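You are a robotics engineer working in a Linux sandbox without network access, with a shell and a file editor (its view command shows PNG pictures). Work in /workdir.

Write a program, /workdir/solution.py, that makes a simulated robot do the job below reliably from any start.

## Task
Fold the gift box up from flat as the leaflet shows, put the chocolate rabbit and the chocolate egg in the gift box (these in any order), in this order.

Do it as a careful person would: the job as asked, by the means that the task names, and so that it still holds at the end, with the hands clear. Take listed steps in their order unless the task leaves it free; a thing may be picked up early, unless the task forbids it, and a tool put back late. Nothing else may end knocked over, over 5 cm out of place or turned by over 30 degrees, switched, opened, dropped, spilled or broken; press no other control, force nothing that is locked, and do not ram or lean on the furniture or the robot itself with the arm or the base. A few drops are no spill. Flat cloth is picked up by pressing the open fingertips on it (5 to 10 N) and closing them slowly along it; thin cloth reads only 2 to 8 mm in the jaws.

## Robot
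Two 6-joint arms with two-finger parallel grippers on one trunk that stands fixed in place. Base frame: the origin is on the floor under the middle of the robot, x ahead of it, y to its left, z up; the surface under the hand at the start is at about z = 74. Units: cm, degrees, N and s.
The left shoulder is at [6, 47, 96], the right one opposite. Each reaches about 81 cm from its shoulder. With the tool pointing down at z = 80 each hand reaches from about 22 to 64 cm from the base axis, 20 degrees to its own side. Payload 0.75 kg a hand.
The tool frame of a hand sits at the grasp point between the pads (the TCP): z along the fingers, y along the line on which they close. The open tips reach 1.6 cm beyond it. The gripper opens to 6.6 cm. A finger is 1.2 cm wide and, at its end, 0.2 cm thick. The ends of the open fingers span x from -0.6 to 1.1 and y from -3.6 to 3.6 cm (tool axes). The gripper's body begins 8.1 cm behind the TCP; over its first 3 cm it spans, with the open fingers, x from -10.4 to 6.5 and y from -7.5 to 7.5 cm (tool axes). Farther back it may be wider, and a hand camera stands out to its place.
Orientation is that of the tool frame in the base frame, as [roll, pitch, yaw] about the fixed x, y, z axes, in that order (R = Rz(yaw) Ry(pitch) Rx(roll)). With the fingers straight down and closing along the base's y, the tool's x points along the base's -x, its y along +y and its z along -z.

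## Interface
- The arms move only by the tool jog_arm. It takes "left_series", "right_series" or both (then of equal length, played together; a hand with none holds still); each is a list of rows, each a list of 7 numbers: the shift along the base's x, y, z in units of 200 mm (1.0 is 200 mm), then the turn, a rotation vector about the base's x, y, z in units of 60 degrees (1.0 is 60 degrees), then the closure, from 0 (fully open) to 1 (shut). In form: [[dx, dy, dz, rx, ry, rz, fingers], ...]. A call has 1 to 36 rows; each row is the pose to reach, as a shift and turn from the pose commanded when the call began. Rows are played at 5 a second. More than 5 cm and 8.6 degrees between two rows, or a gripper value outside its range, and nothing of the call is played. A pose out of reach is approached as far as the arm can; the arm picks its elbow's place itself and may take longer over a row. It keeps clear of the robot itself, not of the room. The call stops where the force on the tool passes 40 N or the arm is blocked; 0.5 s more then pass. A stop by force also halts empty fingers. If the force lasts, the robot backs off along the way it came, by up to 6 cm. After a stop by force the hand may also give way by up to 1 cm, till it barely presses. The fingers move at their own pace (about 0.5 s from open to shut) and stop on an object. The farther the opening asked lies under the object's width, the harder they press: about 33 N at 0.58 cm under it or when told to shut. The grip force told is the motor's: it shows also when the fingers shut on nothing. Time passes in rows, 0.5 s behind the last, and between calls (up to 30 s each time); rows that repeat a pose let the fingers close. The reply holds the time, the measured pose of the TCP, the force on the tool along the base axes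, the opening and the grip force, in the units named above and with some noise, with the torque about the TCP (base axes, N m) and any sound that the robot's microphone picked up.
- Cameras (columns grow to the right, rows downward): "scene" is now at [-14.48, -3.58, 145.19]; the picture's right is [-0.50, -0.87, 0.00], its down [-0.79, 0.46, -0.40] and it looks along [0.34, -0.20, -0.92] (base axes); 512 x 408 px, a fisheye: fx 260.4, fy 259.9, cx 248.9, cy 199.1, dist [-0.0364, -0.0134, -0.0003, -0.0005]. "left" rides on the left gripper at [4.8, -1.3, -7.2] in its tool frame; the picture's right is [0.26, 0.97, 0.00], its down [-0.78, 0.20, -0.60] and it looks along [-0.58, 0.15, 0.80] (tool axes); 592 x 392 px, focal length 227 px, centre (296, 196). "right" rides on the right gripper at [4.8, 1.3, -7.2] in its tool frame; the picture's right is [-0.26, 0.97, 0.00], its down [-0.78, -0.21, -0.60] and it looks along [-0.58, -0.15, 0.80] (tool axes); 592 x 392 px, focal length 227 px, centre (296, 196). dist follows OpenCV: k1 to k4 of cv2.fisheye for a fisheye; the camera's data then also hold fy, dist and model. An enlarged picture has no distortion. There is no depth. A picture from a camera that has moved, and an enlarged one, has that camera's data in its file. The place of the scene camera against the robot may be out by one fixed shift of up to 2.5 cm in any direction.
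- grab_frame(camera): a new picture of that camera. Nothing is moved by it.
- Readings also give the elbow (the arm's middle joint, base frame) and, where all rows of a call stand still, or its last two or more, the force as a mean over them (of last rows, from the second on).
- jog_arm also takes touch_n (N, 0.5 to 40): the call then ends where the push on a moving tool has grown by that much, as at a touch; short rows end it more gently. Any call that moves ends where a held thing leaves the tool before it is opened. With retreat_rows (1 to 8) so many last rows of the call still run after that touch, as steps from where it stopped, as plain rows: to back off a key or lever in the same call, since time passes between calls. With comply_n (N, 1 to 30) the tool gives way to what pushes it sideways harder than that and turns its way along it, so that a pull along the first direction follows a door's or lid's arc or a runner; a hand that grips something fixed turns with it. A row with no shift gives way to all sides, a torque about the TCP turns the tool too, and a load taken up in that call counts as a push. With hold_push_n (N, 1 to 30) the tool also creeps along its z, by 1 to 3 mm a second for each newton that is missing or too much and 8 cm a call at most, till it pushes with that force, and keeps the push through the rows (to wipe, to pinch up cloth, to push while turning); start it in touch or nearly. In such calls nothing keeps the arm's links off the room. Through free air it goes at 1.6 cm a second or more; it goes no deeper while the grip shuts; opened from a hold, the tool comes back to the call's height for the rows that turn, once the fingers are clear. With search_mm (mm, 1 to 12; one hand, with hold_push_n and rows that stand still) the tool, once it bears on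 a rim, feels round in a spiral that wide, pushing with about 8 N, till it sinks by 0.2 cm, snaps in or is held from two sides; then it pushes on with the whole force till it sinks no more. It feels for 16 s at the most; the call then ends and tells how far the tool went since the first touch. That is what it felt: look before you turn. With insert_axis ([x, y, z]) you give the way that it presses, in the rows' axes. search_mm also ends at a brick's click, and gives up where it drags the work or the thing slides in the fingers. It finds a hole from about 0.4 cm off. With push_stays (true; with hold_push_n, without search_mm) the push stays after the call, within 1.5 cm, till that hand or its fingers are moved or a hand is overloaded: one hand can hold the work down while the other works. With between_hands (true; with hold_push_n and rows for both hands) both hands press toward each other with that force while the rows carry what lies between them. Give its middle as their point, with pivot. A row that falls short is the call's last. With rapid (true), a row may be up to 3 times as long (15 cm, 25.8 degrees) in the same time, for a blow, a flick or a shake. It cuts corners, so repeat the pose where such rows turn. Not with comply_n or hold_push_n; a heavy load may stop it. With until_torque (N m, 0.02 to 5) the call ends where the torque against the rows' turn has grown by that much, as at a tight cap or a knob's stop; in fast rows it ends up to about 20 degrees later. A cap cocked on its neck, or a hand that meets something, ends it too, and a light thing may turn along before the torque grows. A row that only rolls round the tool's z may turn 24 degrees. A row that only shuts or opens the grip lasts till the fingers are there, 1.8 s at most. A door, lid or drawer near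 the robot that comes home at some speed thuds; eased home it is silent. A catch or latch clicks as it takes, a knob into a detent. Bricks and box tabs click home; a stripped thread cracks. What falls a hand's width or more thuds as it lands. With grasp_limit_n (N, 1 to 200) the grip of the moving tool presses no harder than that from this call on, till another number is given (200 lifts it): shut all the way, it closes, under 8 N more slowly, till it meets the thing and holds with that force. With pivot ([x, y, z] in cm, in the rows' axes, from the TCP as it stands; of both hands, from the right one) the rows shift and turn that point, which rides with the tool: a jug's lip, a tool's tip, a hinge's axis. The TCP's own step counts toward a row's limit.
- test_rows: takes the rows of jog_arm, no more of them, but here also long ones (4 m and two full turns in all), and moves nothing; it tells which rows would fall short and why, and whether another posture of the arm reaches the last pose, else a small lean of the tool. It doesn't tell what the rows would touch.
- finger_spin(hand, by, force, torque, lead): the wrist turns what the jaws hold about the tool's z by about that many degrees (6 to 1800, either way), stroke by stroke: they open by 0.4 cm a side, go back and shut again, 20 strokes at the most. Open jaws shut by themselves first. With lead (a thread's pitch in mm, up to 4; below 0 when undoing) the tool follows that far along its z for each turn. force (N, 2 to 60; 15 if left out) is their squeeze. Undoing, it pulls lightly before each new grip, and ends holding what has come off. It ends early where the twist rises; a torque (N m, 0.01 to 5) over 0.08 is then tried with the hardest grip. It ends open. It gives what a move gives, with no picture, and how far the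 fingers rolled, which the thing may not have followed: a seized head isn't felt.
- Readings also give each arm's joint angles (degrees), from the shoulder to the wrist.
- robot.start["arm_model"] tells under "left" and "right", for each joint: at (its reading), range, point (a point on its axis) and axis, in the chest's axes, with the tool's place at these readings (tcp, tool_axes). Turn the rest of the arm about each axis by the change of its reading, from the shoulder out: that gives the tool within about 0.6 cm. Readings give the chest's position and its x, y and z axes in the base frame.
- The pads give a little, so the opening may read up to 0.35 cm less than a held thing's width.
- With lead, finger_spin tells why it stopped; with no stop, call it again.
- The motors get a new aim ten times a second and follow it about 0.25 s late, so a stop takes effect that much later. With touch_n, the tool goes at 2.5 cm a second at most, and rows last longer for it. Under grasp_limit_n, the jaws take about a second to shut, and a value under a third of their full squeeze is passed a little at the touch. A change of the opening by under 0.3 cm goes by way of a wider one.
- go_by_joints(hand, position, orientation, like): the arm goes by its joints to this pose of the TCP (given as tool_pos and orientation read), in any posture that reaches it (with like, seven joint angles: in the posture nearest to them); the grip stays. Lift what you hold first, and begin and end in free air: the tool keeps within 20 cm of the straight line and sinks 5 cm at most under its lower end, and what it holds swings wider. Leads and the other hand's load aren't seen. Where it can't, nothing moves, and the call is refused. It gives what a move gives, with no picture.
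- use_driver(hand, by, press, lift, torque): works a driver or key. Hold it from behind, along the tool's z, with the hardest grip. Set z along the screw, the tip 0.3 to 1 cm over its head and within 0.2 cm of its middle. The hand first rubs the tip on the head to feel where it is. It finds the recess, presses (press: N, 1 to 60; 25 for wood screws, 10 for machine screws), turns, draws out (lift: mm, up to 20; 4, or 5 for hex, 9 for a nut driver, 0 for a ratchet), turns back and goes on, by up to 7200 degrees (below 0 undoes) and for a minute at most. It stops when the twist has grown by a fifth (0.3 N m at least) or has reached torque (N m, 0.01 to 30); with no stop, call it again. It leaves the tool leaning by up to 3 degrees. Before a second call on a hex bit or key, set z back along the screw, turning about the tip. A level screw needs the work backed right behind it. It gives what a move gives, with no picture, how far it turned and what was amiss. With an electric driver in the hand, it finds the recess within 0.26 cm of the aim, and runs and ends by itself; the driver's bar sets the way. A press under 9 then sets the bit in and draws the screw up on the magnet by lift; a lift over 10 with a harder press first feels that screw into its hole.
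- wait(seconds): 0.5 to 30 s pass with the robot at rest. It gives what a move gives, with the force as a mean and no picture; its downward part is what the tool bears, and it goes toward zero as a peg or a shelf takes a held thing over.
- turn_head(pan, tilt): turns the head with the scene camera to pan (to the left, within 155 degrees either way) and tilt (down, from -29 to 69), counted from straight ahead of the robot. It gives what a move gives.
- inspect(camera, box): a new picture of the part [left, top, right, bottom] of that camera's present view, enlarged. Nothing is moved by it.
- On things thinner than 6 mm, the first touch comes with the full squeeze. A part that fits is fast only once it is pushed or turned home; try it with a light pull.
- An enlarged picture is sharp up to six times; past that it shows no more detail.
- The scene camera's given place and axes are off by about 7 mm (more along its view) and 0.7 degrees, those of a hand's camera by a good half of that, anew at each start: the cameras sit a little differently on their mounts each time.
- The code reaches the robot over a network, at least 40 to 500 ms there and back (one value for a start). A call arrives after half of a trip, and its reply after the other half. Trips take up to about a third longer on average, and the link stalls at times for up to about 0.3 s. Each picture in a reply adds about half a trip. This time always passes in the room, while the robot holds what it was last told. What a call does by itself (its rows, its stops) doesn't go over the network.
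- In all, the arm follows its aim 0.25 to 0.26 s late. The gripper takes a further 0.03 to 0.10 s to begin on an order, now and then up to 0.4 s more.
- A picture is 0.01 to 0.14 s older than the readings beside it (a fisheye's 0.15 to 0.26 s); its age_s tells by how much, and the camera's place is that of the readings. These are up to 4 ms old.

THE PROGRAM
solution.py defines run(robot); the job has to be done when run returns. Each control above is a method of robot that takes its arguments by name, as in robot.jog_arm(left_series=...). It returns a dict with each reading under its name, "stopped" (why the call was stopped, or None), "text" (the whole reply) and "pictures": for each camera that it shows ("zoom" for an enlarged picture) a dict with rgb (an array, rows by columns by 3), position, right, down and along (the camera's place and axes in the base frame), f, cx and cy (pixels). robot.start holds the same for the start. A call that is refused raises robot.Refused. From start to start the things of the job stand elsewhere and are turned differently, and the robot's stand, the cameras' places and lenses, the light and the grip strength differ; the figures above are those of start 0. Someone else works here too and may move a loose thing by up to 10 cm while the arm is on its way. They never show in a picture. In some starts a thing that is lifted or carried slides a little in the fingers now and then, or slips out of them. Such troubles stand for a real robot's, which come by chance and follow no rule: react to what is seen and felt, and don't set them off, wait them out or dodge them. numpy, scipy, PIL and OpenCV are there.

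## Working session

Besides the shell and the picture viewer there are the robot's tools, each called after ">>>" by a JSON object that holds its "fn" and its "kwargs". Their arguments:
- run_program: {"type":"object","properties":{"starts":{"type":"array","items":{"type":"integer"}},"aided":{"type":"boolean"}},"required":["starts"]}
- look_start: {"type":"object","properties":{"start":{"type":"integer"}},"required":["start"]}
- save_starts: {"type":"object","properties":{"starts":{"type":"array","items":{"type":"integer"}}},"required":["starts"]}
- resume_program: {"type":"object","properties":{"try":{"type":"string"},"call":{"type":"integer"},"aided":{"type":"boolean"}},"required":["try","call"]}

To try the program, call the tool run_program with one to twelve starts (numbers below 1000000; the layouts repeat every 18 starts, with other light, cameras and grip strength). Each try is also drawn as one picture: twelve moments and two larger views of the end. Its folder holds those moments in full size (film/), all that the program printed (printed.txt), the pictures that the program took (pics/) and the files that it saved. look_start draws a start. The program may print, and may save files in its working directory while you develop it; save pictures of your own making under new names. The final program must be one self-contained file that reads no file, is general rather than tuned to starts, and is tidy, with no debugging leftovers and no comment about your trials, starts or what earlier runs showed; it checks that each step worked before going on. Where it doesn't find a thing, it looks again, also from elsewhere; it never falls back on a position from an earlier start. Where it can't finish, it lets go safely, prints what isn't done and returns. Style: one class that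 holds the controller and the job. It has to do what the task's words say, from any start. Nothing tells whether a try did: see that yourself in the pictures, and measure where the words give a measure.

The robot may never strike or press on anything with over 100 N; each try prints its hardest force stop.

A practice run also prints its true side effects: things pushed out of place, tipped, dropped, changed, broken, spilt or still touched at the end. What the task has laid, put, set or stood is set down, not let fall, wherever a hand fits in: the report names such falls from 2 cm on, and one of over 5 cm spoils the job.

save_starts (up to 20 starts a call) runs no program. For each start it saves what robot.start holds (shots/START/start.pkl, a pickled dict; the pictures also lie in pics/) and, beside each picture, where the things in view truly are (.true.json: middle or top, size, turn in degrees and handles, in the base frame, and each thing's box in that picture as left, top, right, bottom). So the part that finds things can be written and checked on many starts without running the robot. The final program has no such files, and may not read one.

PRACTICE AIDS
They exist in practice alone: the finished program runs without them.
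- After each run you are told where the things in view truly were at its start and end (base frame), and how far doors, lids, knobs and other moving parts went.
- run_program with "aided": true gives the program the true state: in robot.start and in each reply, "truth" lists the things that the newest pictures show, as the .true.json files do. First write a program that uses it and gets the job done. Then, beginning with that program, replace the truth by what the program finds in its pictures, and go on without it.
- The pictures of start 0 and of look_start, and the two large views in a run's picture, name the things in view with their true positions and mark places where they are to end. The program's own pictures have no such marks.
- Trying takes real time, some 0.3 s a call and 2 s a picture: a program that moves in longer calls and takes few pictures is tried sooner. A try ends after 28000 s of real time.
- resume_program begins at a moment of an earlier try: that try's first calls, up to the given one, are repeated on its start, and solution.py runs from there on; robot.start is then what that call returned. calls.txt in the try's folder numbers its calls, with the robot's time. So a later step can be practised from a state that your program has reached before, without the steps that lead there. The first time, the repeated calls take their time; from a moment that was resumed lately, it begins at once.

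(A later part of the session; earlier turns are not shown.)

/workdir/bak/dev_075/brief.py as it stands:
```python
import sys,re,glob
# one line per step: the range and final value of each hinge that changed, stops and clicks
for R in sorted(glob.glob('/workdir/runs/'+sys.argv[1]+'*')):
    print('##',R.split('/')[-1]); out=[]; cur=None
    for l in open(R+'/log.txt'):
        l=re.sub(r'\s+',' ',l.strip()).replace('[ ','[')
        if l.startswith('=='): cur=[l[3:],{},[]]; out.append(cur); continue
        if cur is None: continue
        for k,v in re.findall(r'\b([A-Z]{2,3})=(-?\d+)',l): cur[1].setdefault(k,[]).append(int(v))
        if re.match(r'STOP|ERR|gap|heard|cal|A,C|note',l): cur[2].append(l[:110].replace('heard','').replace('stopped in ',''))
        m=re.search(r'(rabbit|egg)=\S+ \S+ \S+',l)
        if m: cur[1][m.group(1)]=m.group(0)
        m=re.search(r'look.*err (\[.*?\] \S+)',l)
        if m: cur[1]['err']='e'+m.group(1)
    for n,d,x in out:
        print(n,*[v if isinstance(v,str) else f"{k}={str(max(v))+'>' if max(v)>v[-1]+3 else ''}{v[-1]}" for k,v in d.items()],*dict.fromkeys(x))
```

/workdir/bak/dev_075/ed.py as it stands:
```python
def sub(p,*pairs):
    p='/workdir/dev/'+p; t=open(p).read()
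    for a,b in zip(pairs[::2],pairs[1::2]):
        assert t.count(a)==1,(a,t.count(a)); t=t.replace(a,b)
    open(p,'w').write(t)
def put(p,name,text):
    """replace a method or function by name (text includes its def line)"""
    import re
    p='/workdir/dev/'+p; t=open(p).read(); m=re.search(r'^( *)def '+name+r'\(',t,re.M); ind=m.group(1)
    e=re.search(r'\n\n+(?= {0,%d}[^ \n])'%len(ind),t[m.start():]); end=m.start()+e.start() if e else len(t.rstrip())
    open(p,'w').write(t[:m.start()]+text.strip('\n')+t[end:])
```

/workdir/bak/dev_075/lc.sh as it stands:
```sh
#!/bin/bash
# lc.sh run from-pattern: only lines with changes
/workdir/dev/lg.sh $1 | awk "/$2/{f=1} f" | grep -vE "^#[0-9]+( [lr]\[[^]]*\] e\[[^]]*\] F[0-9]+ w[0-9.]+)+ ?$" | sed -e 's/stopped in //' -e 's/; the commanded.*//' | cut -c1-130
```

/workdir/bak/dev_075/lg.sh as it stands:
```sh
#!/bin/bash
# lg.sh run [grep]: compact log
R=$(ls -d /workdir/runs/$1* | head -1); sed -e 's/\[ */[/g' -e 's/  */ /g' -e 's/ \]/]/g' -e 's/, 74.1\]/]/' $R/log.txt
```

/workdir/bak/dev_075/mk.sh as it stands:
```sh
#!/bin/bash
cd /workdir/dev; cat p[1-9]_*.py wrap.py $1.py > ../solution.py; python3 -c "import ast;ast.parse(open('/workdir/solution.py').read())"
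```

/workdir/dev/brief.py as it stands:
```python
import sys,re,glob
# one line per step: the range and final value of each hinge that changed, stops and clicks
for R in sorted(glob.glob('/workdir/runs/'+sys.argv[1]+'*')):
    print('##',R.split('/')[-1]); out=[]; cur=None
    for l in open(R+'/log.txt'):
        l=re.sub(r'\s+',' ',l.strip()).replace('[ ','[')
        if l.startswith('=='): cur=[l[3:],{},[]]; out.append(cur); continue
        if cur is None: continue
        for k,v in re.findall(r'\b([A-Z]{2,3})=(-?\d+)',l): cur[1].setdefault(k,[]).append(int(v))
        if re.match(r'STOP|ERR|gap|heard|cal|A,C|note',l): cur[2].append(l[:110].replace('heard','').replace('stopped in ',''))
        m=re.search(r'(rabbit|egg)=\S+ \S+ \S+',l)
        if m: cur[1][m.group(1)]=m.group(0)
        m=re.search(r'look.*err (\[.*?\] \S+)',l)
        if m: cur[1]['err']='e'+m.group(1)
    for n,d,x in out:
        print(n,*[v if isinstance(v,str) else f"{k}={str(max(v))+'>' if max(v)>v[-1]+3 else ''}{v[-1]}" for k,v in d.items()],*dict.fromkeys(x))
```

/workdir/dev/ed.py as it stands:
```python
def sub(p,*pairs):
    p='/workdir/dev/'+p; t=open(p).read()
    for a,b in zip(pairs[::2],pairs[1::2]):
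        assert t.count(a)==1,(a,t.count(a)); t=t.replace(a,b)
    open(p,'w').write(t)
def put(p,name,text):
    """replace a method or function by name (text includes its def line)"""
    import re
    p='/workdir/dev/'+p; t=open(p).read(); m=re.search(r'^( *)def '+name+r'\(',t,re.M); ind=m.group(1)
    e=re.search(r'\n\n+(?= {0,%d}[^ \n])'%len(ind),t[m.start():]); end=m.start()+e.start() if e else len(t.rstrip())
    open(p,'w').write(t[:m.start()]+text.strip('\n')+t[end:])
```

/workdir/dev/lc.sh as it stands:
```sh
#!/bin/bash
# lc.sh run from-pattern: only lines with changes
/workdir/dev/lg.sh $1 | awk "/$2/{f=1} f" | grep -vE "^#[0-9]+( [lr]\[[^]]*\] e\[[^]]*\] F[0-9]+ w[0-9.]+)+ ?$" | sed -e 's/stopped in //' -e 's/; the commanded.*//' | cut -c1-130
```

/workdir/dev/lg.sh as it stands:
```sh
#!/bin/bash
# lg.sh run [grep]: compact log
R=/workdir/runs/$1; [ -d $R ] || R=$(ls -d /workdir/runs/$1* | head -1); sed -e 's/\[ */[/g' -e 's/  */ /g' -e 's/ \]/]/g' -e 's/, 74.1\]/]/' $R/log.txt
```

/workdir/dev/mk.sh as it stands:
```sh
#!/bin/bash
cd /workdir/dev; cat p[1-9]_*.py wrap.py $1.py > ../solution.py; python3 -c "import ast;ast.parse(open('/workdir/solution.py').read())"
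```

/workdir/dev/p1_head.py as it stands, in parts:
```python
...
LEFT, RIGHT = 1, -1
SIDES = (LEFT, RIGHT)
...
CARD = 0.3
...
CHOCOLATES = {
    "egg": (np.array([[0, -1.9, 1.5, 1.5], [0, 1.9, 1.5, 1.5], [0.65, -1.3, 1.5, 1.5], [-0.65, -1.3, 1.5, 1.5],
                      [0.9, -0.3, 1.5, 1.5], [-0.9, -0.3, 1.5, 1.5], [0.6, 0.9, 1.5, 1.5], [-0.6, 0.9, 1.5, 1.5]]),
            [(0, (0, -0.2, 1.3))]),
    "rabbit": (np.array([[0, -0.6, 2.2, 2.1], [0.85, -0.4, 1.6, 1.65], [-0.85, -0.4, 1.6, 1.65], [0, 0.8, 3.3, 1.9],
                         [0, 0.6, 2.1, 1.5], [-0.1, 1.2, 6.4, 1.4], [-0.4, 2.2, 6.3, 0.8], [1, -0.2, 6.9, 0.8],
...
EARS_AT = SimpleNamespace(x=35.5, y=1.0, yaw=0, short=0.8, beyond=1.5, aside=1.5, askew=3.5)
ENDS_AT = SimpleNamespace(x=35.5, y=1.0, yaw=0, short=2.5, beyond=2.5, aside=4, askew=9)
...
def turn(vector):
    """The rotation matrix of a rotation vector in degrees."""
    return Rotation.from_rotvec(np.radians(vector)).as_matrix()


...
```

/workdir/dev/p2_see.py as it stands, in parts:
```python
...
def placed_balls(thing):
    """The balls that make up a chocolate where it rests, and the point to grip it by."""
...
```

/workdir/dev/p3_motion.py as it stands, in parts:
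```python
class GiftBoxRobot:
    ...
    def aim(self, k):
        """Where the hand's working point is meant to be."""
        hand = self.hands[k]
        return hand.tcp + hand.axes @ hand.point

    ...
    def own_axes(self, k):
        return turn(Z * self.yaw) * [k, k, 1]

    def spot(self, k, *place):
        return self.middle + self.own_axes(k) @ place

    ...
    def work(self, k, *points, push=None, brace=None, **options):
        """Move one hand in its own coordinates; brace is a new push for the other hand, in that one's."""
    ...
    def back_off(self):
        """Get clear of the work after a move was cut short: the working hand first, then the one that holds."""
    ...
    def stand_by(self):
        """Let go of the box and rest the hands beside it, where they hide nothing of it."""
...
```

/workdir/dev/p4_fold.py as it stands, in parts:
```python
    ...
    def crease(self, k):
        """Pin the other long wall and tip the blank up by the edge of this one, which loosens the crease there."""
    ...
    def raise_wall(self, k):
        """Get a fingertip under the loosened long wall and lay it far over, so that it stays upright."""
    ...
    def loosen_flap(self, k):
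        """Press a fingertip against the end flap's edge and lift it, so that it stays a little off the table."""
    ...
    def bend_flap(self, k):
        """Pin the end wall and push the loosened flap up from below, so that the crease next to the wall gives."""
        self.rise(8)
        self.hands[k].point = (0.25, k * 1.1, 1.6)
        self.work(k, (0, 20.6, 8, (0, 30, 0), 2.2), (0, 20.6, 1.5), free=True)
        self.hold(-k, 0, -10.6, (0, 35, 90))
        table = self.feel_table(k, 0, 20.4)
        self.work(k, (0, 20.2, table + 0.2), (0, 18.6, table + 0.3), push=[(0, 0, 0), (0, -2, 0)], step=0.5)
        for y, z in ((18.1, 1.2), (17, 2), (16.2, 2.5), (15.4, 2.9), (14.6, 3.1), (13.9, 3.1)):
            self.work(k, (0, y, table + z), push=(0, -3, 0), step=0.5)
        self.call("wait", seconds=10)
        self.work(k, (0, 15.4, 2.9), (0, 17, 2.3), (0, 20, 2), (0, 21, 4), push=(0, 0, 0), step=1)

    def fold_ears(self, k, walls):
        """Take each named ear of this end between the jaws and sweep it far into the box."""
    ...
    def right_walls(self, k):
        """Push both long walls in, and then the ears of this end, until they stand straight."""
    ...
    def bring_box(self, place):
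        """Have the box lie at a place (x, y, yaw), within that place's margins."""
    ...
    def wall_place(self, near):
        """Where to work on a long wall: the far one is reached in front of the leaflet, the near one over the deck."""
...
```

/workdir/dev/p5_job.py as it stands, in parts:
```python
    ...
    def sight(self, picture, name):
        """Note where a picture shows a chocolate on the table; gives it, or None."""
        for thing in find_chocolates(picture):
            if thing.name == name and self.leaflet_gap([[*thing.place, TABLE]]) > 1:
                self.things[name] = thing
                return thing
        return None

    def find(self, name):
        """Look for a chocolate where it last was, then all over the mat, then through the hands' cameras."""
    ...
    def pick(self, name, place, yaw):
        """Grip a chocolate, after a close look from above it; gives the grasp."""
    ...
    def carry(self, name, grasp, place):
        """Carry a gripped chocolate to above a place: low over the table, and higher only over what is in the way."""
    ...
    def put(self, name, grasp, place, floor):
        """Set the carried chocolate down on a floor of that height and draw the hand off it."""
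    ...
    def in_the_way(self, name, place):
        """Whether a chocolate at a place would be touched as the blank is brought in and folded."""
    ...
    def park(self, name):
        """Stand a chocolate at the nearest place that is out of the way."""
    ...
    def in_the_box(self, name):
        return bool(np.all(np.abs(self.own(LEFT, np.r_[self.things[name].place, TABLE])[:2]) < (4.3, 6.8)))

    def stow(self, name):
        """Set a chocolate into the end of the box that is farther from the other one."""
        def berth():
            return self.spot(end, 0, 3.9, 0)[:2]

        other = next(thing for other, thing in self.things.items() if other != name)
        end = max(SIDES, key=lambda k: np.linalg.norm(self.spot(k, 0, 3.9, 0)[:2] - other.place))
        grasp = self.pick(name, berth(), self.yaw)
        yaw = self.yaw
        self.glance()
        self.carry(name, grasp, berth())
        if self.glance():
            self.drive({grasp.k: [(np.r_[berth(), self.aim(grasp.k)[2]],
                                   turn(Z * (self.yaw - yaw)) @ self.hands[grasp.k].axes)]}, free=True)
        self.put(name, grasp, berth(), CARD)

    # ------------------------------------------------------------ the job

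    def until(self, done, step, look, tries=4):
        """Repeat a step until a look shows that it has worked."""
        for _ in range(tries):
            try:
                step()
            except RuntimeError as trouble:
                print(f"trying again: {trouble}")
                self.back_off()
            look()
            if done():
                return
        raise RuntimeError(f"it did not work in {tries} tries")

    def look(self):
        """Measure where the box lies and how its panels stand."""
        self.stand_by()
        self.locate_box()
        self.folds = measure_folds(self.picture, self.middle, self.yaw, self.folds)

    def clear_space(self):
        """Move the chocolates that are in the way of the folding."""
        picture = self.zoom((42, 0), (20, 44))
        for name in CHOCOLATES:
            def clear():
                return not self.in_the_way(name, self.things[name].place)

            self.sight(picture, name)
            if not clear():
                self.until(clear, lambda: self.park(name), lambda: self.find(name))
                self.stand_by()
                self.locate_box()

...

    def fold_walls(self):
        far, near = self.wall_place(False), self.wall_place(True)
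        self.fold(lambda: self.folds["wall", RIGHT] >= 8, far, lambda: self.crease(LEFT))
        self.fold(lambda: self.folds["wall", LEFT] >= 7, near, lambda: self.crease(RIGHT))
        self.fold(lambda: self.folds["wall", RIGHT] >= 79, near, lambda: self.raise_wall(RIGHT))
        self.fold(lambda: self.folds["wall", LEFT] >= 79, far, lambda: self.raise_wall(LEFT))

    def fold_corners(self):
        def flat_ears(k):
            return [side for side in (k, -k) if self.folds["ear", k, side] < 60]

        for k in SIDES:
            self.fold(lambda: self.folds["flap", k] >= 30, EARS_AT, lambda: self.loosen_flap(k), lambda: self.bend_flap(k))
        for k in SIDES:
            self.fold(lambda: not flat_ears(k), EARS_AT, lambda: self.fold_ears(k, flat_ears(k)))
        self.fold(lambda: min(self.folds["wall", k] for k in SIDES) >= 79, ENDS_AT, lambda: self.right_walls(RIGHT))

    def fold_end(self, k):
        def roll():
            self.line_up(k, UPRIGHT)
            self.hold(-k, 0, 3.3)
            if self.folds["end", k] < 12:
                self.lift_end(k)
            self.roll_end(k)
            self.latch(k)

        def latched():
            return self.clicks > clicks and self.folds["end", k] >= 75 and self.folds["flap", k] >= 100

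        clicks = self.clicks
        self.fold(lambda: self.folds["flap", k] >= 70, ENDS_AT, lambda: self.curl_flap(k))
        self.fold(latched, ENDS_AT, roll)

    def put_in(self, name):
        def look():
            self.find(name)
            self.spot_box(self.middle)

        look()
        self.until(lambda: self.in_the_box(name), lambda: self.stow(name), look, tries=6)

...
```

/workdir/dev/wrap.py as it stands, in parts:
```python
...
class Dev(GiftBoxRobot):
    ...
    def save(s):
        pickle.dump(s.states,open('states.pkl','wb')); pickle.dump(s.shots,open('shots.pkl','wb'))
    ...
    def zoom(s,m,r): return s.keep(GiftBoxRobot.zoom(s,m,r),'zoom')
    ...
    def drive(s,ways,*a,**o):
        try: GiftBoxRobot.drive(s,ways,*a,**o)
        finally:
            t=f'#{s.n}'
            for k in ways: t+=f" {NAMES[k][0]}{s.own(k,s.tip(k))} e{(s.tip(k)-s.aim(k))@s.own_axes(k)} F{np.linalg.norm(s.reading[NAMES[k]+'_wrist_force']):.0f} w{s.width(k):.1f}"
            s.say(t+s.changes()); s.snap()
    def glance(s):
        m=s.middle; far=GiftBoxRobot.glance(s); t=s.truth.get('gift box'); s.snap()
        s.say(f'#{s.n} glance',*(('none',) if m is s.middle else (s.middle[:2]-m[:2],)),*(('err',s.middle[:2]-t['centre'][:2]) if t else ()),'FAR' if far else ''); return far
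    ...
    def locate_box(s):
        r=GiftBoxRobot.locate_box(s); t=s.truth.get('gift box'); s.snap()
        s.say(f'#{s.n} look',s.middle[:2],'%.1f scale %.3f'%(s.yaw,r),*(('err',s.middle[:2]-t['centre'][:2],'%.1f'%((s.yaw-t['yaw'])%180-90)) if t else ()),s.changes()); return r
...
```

```bash
cd /workdir; python3 dev/brief.py 082; dev/lg.sh 082 | grep folds
```

```text
## 082_start1
loosen_flap[1] #260 RIW=34>13 RWT=15>1
bend_flap[1] #275 RIW=44>18 RWT=57>26 e[0.1 0.2] -0.3
loosen_flap[-1] #300 LIW=20>6 LOW=1 LWT=28>9
bend_flap[-1] #315 LWT=78>37 LIW=20>6 e[0.1 0.2] 0.1
fold_ears[1, [1, -1]] #340 RFE=169>74 FW=78 RBE=162>89 BW=85>74 e[0.1 0.3] 0.2
fold_ears[-1, [-1, 1]] #369 LFE=163>72 FW=82>72 LBE=161>89 BW=77>73 e[0.1 0.2] 0.2
right_walls[-1] #398 BW=88>80 FW=85 LBE=100>89 LFE=102>91 e[0.1 0.2] 0.2
right_walls[-1] #420 BW=86>80 FW=89 LBE=103>89 LFE=107>91 e[0.1 0.2] 0.1
right_walls[-1] #442 BW=86>80 LBE=101>89 LFE=102>91 e[0.1 0.2] 0.1
right_walls[-1] #464 BW=87>80 LBE=101>89 LFE=102>91 e[0.2 0.3] 0.2
 folds w90 w80 e0 e0 f0 f0 e-15 e-15 e-15 e-15
 folds w90 w80 e0 e0 f40 f0 e-15 e-15 e-15 e-15
 folds w90 w78 e0 e0 f40 f40 e-15 e-15 e-15 e-15
 folds w80 w72 e0 e20 f40 f20 e75 e90 e0 e-15
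 folds w72 w72 e0 e0 f40 f40 e75 e90 e90 e75
 folds w86 w78 e0 e0 f40 f40 e75 e90 e90 e90
 folds w90 w78 e0 e0 f40 f40 e75 e90 e90 e90
 folds w90 w78 e0 e0 f40 f40 e75 e90 e90 e90
 folds w90 w78 e0 e0 f40 f40 e75 e90 e90 e90
```

```bash
cd /workdir/dev; dev=1; ./lc.sh 082 loosen | head -20 | cut -c1-100; cat > e16.py <<'E'
def run(robot):
    s=Dev(robot,('082_start1',419))
    try:
        s.look()
        for k in SIDES: s.fold_end(k)
        s.put_in('egg'); s.put_in('rabbit')
    except RuntimeError as e: print('ERR',e)
    finally: s.save()
E
./mk.sh e16; grep -n "^\(419\|162\) " ../runs/082_start1/calls.txt; head -3 ../runs/082_start1/calls.txt; tail -1 ../runs/082_start1/calls.txt
```

```text
== loosen_flap[1] #260
#262 glance [-0. -0.] err [0.1 0.2] 
#269 glance [0. 0.] err [0.1 0.2] 
#274 l[0.3 17.6 3.7] e[0.3 -0.6 0.5] F12 w6.6 RIW=34 RWT=15
#275 l[0.3 19.3 3.7] e[0.3 -0.2 0.4] F17 w6.6 r[-0.1 3.4 0.5] e[-0.1 0.1 -0.] F8 w0.0 RIW=13 RWT=1
== bend_flap[1] #275
#282 r[-0.1 -10.6 0.6] e[-0.1 0. -0.] F22 w0.0 box=[35.7, 0.9, 74.2]90,0
#284 glance [0. -0.3] err [0.1 0.3] 
#286 l[-0.1 20.5 0.4] e[-0.1 0.1 0.3] F28 w2.1 RIW=10
#287 l[-0. 18.4 0.4] e[-0. -0.2 -0.] F14 w2.3 RIW=13
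#288 l[-0. 17.7 1.5] e[-0. -0.4 0.2] F9 w2.3 RIW=23 RWT=9
#289 l[0.2 16.8 2.3] e[0.2 -0.2 0.1] F11 w2.3 RIW=32 RWT=15
#290 l[0.2 16. 2.7] e[0.2 -0.2 0.1] F12 w2.3 RIW=41 RWT=19
#291 l[0.2 15.3 3.1] e[0.2 -0.1 0.1] F12 w2.3 RIW=44 RWT=30
#292 l[0.2 14.5 3.2] e[0.2 -0.1 -0.] F17 w2.3 RWT=46
#293 l[0.2 13.8 3.3] e[0.2 -0.1 0.1] F16 w2.3 RWT=57
#295 l[0.4 20.8 4.1] e[0.4 -0.2 0.1] F16 w2.2 RIW=18 RWT=26
#299 look [35.8 1.1] -0.3 scale 0.999 err [0.1 0.2] -0.3 
 folds w90 w80 e0 e0 f40 f0 e-15 e-15 e-15 e-15
#300 egg r0 [32.7 -31.2] y329 m0.16 true [33.3, -31.7] 71.0
162:162 231.8 s inspect
419:419 686.5 s inspect
1 0.9 s jog_arm
2 3.2 s jog_arm
3 4.5 s turn_head
485 801.5 s inspect
```

>>> {"fn": "resume_program", "kwargs": {"try": "082_start1", "call": 419, "aided": true}}

```text
start 1: the program ran to its end; ended at 1000 s after 165 calls; force stops 0; side effects: none; picture: runs/083_start1/film.png
truly, at the start (base frame, cm): gift box middle [39.6, 1.8, 74.1], turned 60.0 degrees; chocolate rabbit middle [37.4, 25.4, 77.9], turned 37.0 degrees; gift box inside top [39.2, 2.0, 74.3], turned 60.0 degrees; chocolate egg middle [33.3, -31.7, 75.5], turned 71.0 degrees; gift box left wall top middle [32.3, -10.7, 74.1], turned to 0.0 degrees (shut 90.0, open 0.0); gift box left inner wall middle [31.0, -13.0, 74.1], turned to 0.0 degrees (shut 90.0, open 0.0); gift box left outer wall middle [33.7, -8.3, 74.1], turned to 0.0 degrees (shut 90.0, open 0.0); gift box left front ear middle [41.0, -12.5, 74.1], turned to 0.0 degrees (shut 90.0, open 0.0); gift box back wall middle [32.2, 6.1, 74.1], turned to 0.0 degrees (shut 90.0, open 0.0); gift box right back ear middle [38.2, 16.2, 74.1], turned to 0.0 degrees (shut 90.0, open 0.0); gift box left back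 ear middle [26.4, -4.1, 74.1], turned to 0.0 degrees (shut 90.0, open 0.0); gift box right outer wall middle [45.5, 12.0, 74.1], turned to 0.0 degrees (shut 90.0, open 0.0); gift box right wall top middle [46.9, 14.4, 74.1], turned to 0.0 degrees (shut 90.0, open 0.0); gift box front wall middle [47.0, -2.5, 74.1], turned to 0.0 degrees (shut 90.0, open 0.0); gift box right inner wall middle [48.2, 16.7, 74.1], turned to 0.0 degrees (shut 90.0, open 0.0); gift box right front ear middle [52.7, 7.7, 74.1], turned to 0.0 degrees (shut 90.0, open 0.0)
truly, at the end (base frame, cm): gift box middle [36.6, 1.7, 74.1], turned 89.0 degrees; chocolate rabbit middle [35.9, 6.3, 77.2], turned 17.0 degrees; gift box inside top [36.2, 1.7, 74.3], turned 89.0 degrees; chocolate egg middle [36.2, -1.3, 75.8], turned 89.0 degrees; gift box right wall top middle [36.8, 10.7, 79.0], turned to 83.3 degrees (shut 90.0, open 0.0); gift box right outer wall middle [36.8, 11.0, 76.6], turned to 89.4 degrees (shut 90.0, open 0.0); gift box right back ear middle [33.2, 10.7, 76.6], turned to 89.5 degrees (shut 90.0, open 0.0); gift box right inner wall middle [36.8, 10.3, 76.7], turned to 95.8 degrees (shut 90.0, open 0.0); gift box left wall top middle [36.5, -7.4, 79.0], turned to 82.8 degrees (shut 90.0, open 0.0); gift box left outer wall middle [36.5, -7.7, 76.6], turned to 89.4 degrees (shut 90.0, open 0.0); gift box left back ear middle [32.8, -7.3, 76.6], turned to 89.5 degrees (shut 90.0, open 0.0); gift box left inner wall middle [36.5, -7.0, 76.7], turned to 96.3 degrees (shut 90.0, open 0.0); gift box left front ear middle [40.1, -7.4, 76.6], turned to 89.5 degrees (shut 90.0, open 0.0)
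truly, parts that move: gift box left wall top turns from 90 (shut) to 0 (open) degrees: 0 at the start, 0 to 147.8 on the way, 82.8 at the end; gift box left inner wall turns from 90 (shut) to 0 (open) degrees: 0 at the start, 0 to 108.6 on the way, 96.3 at the end; gift box left outer wall turns from 90 (shut) to 0 (open) degrees: 0 at the start, -0.1 to 90.5 on the way, 89.4 at the end; gift box left front ear turns from 90 (shut) to 0 (open) degrees: 0 at the start, -18.7 to 163.5 on the way, 89.5 at the end; gift box back wall turns from 90 (shut) to 0 (open) degrees: 0 at the start, 0 to 86.5 on the way, 86.1 at the end; gift box right back ear turns from 90 (shut) to 0 (open) degrees: 0 at the start, -1.2 to 162.4 on the way, 89.5 at the end; gift box left back ear turns from 90 (shut) to 0 (open) degrees: 0 at the start, -1.2 to 163.1 on the way, 89.5 at the end; gift box right outer wall turns from 90 (shut) to 0 (open) degrees: 0 at the start, -0.2 to 91.5 on the way, 89.4 at the end
```

```bash
cd /workdir; dev/lc.sh 083 curl | grep -v "glance\|true" | cut -c1-110
```

```text
== curl_flap[1] #422
#432 l[0.2 17.1 1.9] e[0.2 -0.1 0.1] F12 w6.6 RIW=17 RWT=33
#433 l[0.1 16.1 2.5] e[0.1 -0.1 0.2] F15 w6.6 FW=85 RFE=75 RIW=21 RWT=41
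#434 l[0. 15.1 2.8] e[0. -0.2 0.1] F18 w6.6 RIW=24 ROW=3 RWT=50
#435 l[0.1 14.1 3.] e[0.1 -0.2 0.1] F19 w6.6 RIW=31 RWT=67
#436 l[0.2 12.9 2.8] e[0.2 0.1 -0.1] F15 w6.6 RIW=33 ROW=5 RWT=93
#437 l[0.3 12.3 2.5] e[0.3 0.2 0.] F18 w6.6 RFE=80 ROW=2 RWT=107
#438 l[0.3 11.5 1.4] e[0.3 0.1 -0.2] F16 w6.6 RBE=98 RFE=98 ROW=-0 RWT=134
#440 l[0.1 16. 3.7] e[0.1 -0. 0.2] F17 w6.5 RBE=89 RFE=92 RIW=20 RWT=81
#444 look [36.2 1.3] 0.1 scale 0.998 err [0.1 0.2] 0.1 
 folds w86 w78 e0 e0 f120 f40 e90 e90 e90 e90
== lift_end[1] #453
#456 l[0.1 14.3 2.1] e[0.1 0.2 -0.1] F10 w0.2 RIW=14 RWT=77
#457 l[-0. 12.2 5.3] e[-0. -0.1 0.1] F16 w0.2 RIW=10 ROW=44 RWT=56
#458 l[0. 13.3 4.3] e[0. -0. 0.2] F21 w0.2 RIW=12 ROW=28 RWT=63
#459 l[0.2 13.3 4.5] e[0.2 0. 0.4] F18 w5.3 RIW=15 ROW=20 RWT=65
== roll_end[1] #459
#462 l[0.1 9.6 3.9] e[0.1 -0.2 0.3] F11 w6.6 ROW=31
#463 l[-0. 7.5 5.8] e[-0. -0.2 -0.1] F12 w6.6 ROW=72
#464 l[0. 6.6 6.1] e[0. -0.2 0.] F13 w6.6 RBE=93 ROW=88
#465 l[-0. 7.6 4.9] e[-0. -0.3 0.] F15 w3.4 box=[36.1, 0.8]90,0 RBE=97 RIW=18 ROW=90 RWT=68
#466 l[-0.2 7.5 4.6] e[-0.2 -0.2 0.] F21 w3.4 RFE=95 RIW=24 RWT=72
#467 l[-0.1 7.5 4.2] e[-0.1 -0.2 0.1] F25 w3.4 BW=81 RFE=103 RIW=42 RWT=69
#468 l[-0.1 7.6 2.8] e[-0.1 -0.1 -0.2] F7 w3.7 BW=86 RBE=90 RFE=90 RIW=34 ROW=88 RWT=97
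#469 l[-0.2 7.7 1.8] e[-0.2 0. -0.2] F9 w3.3 RBE=92 RIW=44 ROW=90 RWT=99
#470 l[0. 8. 1.6] e[0. -0.1 -0.] F5 w2.4 RIW=57
#471 l[0. 8.2 1.6] e[0. -0.3 0.1] F12 w2.0 RBE=89 RIW=69 ROW=89 RWT=92
== latch[1] #471
#472 l[0.1 8.7 1.8] e[0.1 -0.2 0.3] F22 w0.8 BW=84 RIW=109 RWT=71
 heard: click, click
#473 l[0. 8.8 0.9] e[0. -0.2 -0.2] F12 w0.9 RIW=98 RWT=83
#476 l[-0.1 9. 0.3] e[-0.1 0.1 -0.3] F9 w2.6 RIW=96
#481 look [36.3 0.9] -0.7 scale 0.997 err [0.1 0.2] 0.3 
 folds w88 w84 e90 e0 f160 f40 e90 e105 e90 e90
== curl_flap[-1] #482
#488 l[0. 3.4 0.5] e[0. 0.1 0.1] F14 w0.0 box=[36.3, 0.5]89,0
#493 r[-0.2 15.9 2.5] e[-0.2 -0.3 0.2] F17 w6.6 LIW=9 LWT=51
#494 r[-0.4 14.9 3.] e[-0.4 -0.4 0.3] F18 w6.6 LOW=3 LWT=60
#495 r[-0.4 14.1 3.3] e[-0.4 -0.2 0.4] F21 w6.6 LIW=13 LWT=76
#496 r[-0.4 12.8 3.] e[-0.4 0. 0.1] F18 w6.6 LIW=16 LWT=103
#497 r[-0.3 12.1 2.4] e[-0.3 0. -0.1] F18 w6.6 LWT=123
#498 r[-0.3 11.5 1.4] e[-0.3 0.1 -0.2] F21 w6.6 LBE=98 LFE=99 LOW=-0 LWT=147
#500 r[-0.4 15.9 3.8] e[-0.4 -0.1 0.3] F19 w6.6 LBE=90 LFE=91 LIW=10 LWT=88
#504 look [36.5 0.8] -0.7 scale 0.997 err [0.1 0.3] 0.3 
 folds w88 w84 e90 e0 f160 f120 e90 e105 e90 e90
#510 l[-0.1 3.2 0.6] e[-0.1 -0.1 0.1] F15 w0.0 box=[36.6, 0.3]89,0
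== lift_end[-1] #513
#516 r[-0.3 14.2 2.2] e[-0.3 0. 0.] F7 w0.2 LWT=78
#517 r[-0.4 12.2 5.5] e[-0.4 -0.1 0.3] F23 w0.2 LIW=6 LOW=42 LWT=62
#518 r[-0.3 13.2 4.2] e[-0.3 -0.1 0.1] F24 w0.2 LOW=24 LWT=73
#519 r[-0.4 13.3 4.2] e[-0.4 -0. 0.1] F17 w5.3 LOW=18
== roll_end[-1] #519
#522 r[-0. 9.7 3.8] e[-0. -0.1 0.3] F11 w6.6 LOW=34
#523 r[0. 7.7 5.7] e[0. -0. -0.3] F12 w6.6 LOW=74
#524 r[-0. 6.6 6.3] e[-0. -0.1 0.2] F14 w6.6 LOW=90
#526 r[-0.1 7.5 4.8] e[-0.1 -0.2 0.2] F20 w3.4 LIW=8 LWT=81
#527 r[-0.2 7.5 4.3] e[-0.2 -0.2 0.2] F22 w3.4 LIW=16 LWT=93
#528 r[0.1 7.5 3.1] e[0.1 -0.2 0.1] F10 w3.4 BW=86 LIW=30 LWT=100
#529 r[0.2 7.6 2.] e[0.2 -0.1 -0.] F7 w3.3 LIW=43
 STOP row 5 (right hand): the held thing left the tool
#531 r[0.1 7.9 1.6] e[0.1 -0.2 0.] F10 w2.5 LIW=55
#532 r[0.1 8.2 1.6] e[0.1 -0.3 0.1] F16 w2.0 LIW=71 LOW=89 LWT=91
== latch[-1] #532
#533 r[0. 8.7 1.9] e[0. -0.2 0.4] F15 w0.8 LIW=109 LWT=72
 heard: click, click
#534 r[0.1 8.7 1.1] e[0.1 -0.2 0.] F14 w0.9 LIW=98 LWT=82
#537 r[0.1 9.1 0.4] e[0.1 0.2 -0.2] F11 w2.6 LIW=96
#542 look [36.8 0.6] -0.6 scale 0.999 err [0.1 0.2] 0.4 
 folds w88 w86 e90 e90 f160 f160 e120 e105 e105 e90
== stow['egg'] #545
== pick['egg'] #545
 grasp -1 [0. -0.] spin 73 turn 17 room 0.7
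#553 r[2.8 32.7 3.] e[-0.1 -0.2 0.2] F14 w4.6 egg=[33.6, -31.5, 77.2]72,1
#554 r[-0.3 3.6 8.] e[-0.3 -0.3 0.1] F27 w4.6 egg=[36.7, -2.4, 82.4]90,1
== put['egg'] #555
#556 r[0.1 3.7 2.7] e[0.1 -0.2 0.1] F8 w4.6 egg=[36.3, -2.5, 77.1]89,1
#557 r[0.1 3.8 1.5] e[0.1 -0.1 0.1] F8 w4.6 egg=[36.3, -2.5, 75.8]89,0
== stow['rabbit'] #566
== pick['rabbit'] #566
 grasp 1 [0. -0.] spin -83 turn -7 room 1.5
#572 l[-0.4 41.4 2.4] e[-0.3 -0. -0.1] F6 w4.5 rabbit=[36.9, 44.1, 76.9]7,85
#574 l[0.2 41.3 4.4] e[0.1 -0.1 0.4] F11 w4.5 rabbit=[37.4, 44.0, 79.0]7,85
#575 l[0.2 4. 9.1] e[0.2 0.1 0.] F23 w4.5 rabbit=[36.4, 6.3, 83.7]17,90
== put['rabbit'] #576
#577 l[-0.2 4. 3.9] e[-0.2 0.1 0.1] F7 w4.5 egg=[36.2, -1.5, 75.8]89,0 rabbit=[36.0, 6.2, 78.6]17,86 box=[36.6
#578 l[-0.3 4.1 2.5] e[-0.3 0.2 0.] F17 w4.5 rabbit=[35.9, 6.2, 77.2]17,85 box=[36.6, 1.7]89,0
```

```bash
cd /workdir/dev; python3 - <<'E'
from ed import *
sub('p4_fold.py','(0, 20.2, table + 0.2), (0, 18.6, table + 0.3)','(0, 20.2, table + 0.1), (0, 18.5, table + 0.2)',
'((18.1, 1.2), (17, 2), (16.2, 2.5), (15.4, 2.9), (14.6, 3.1), (13.9, 3.1))','((18.1, 1.4), (17.3, 2.4), (16.3, 3.1), (15.4, 3.2), (14.6, 3.1), (13.9, 3.1))',
'''            self.work(k, (0, y, table + z), push=(0, -3, 0), step=0.5)
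''','''            self.work(k, (0, y, table + z), push=(0, -2.5, 0), step=0.5)
''')
put('p5_job.py','until','''
    def until(self, done, step, look, tries=4):
        """Repeat a step until a look shows that it has worked; done is told how often it has been tried."""
        for tried in range(tries + 1):
            if done(tried):
                return
            if tried == tries:
                raise RuntimeError(f"it did not work in {tries} tries")
            try:
                step()
            except RuntimeError as trouble:
                print(f"trying again: {trouble}")
                self.back_off()
            look()
''')
put('p5_job.py','clear_space','''
    def clear_space(self):
        """Move the chocolates that are in the way of the folding."""
        picture = self.zoom((42, 0), (20, 44))
        for name in CHOCOLATES:
            self.sight(picture, name)
            if self.in_the_way(name, self.things[name].place):
                self.until(lambda _: not self.in_the_way(name, self.things[name].place),
                           lambda: self.park(name), lambda: self.find(name))
                self.stand_by()
                self.locate_box()
''')
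put('p5_job.py','fold','''
    def fold(self, angle, wanted, place, *steps):
        """Bring the box to a place and fold on it until a picture shows the wanted angle, or nearly so on repeats."""
        def attempt():
            self.clear_space()
            self.bring_box(place)
            for step in steps:
                step()

        self.until(lambda tried: angle() >= wanted * (1 - 0.03 * tried), attempt, self.look)
''')
put('p5_job.py','fold_walls','''
    def fold_walls(self):
        far, near = self.wall_place(False), self.wall_place(True)
        self.fold(lambda: self.folds["wall", RIGHT], 8, far, lambda: self.crease(LEFT))
        self.fold(lambda: self.folds["wall", LEFT], 7, near, lambda: self.crease(RIGHT))
        self.fold(lambda: self.folds["wall", RIGHT], 86, near, lambda: self.raise_wall(RIGHT))
        self.fold(lambda: self.folds["wall", LEFT], 86, far, lambda: self.raise_wall(LEFT))
''')
put('p5_job.py','fold_corners','''
    def fold_corners(self):
        for k in SIDES:
            self.fold(lambda: self.folds["flap", k], 30, EARS_AT,
                      lambda: self.loosen_flap(k), lambda: self.bend_flap(k))
        for k in SIDES:
            self.fold(lambda: min(self.folds["ear", k, side] for side in SIDES), 60, EARS_AT,
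                      lambda: self.fold_ears(k, [side for side in (k, -k) if self.folds["ear", k, side] < 60]))
        self.fold(lambda: min(self.folds["wall", k] for k in SIDES), 82, ENDS_AT, lambda: self.right_walls(RIGHT))
''')
sub('p5_job.py','''        def latched():
            return self.clicks > clicks and self.folds["end", k] >= 75 and self.folds["flap", k] >= 100
''','''        def latched_angle():
            return self.folds["end", k] if self.clicks > clicks and self.folds["flap", k] >= 100 else 0
''','self.fold(lambda: self.folds["flap", k] >= 70, ENDS_AT','self.fold(lambda: self.folds["flap", k], 70, ENDS_AT','self.fold(latched, ENDS_AT, roll)','self.fold(latched_angle, 75, ENDS_AT, roll)',
'self.until(lambda: self.in_the_box(name)','self.until(lambda _: self.in_the_box(name)')
put('p5_job.py','stow','''
    def stow(self, name):
        """Set a chocolate into the end of the box that is farther from the other one."""
        def berth():
            return self.spot(end, 0, 4 - overhang, 0)[:2]

        other = next(thing for other, thing in self.things.items() if other != name)
        end, overhang = max(SIDES, key=lambda k: np.linalg.norm(self.spot(k, 0, 4, 0)[:2] - other.place)), 0
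        grasp, yaw = self.pick(name, berth(), self.yaw), self.yaw
        balls, grip = placed_balls(self.things[name])
        along = (balls[:, :3] - grip) @ turn(Z * grasp.turn).T @ self.own_axes(end)[:, 1]
        overhang = ((along + balls[:, 3]).max() + (along - balls[:, 3]).min()) / 2
        self.glance()
        self.carry(name, grasp, berth())
        if self.glance():
            self.drive({grasp.k: [(np.r_[berth(), self.aim(grasp.k)[2]],
                                   turn(Z * (self.yaw - yaw)) @ self.hands[grasp.k].axes)]}, free=True)
        self.put(name, grasp, berth(), CARD)
''')
E
./mk.sh e14
```

```text
(no output)
```

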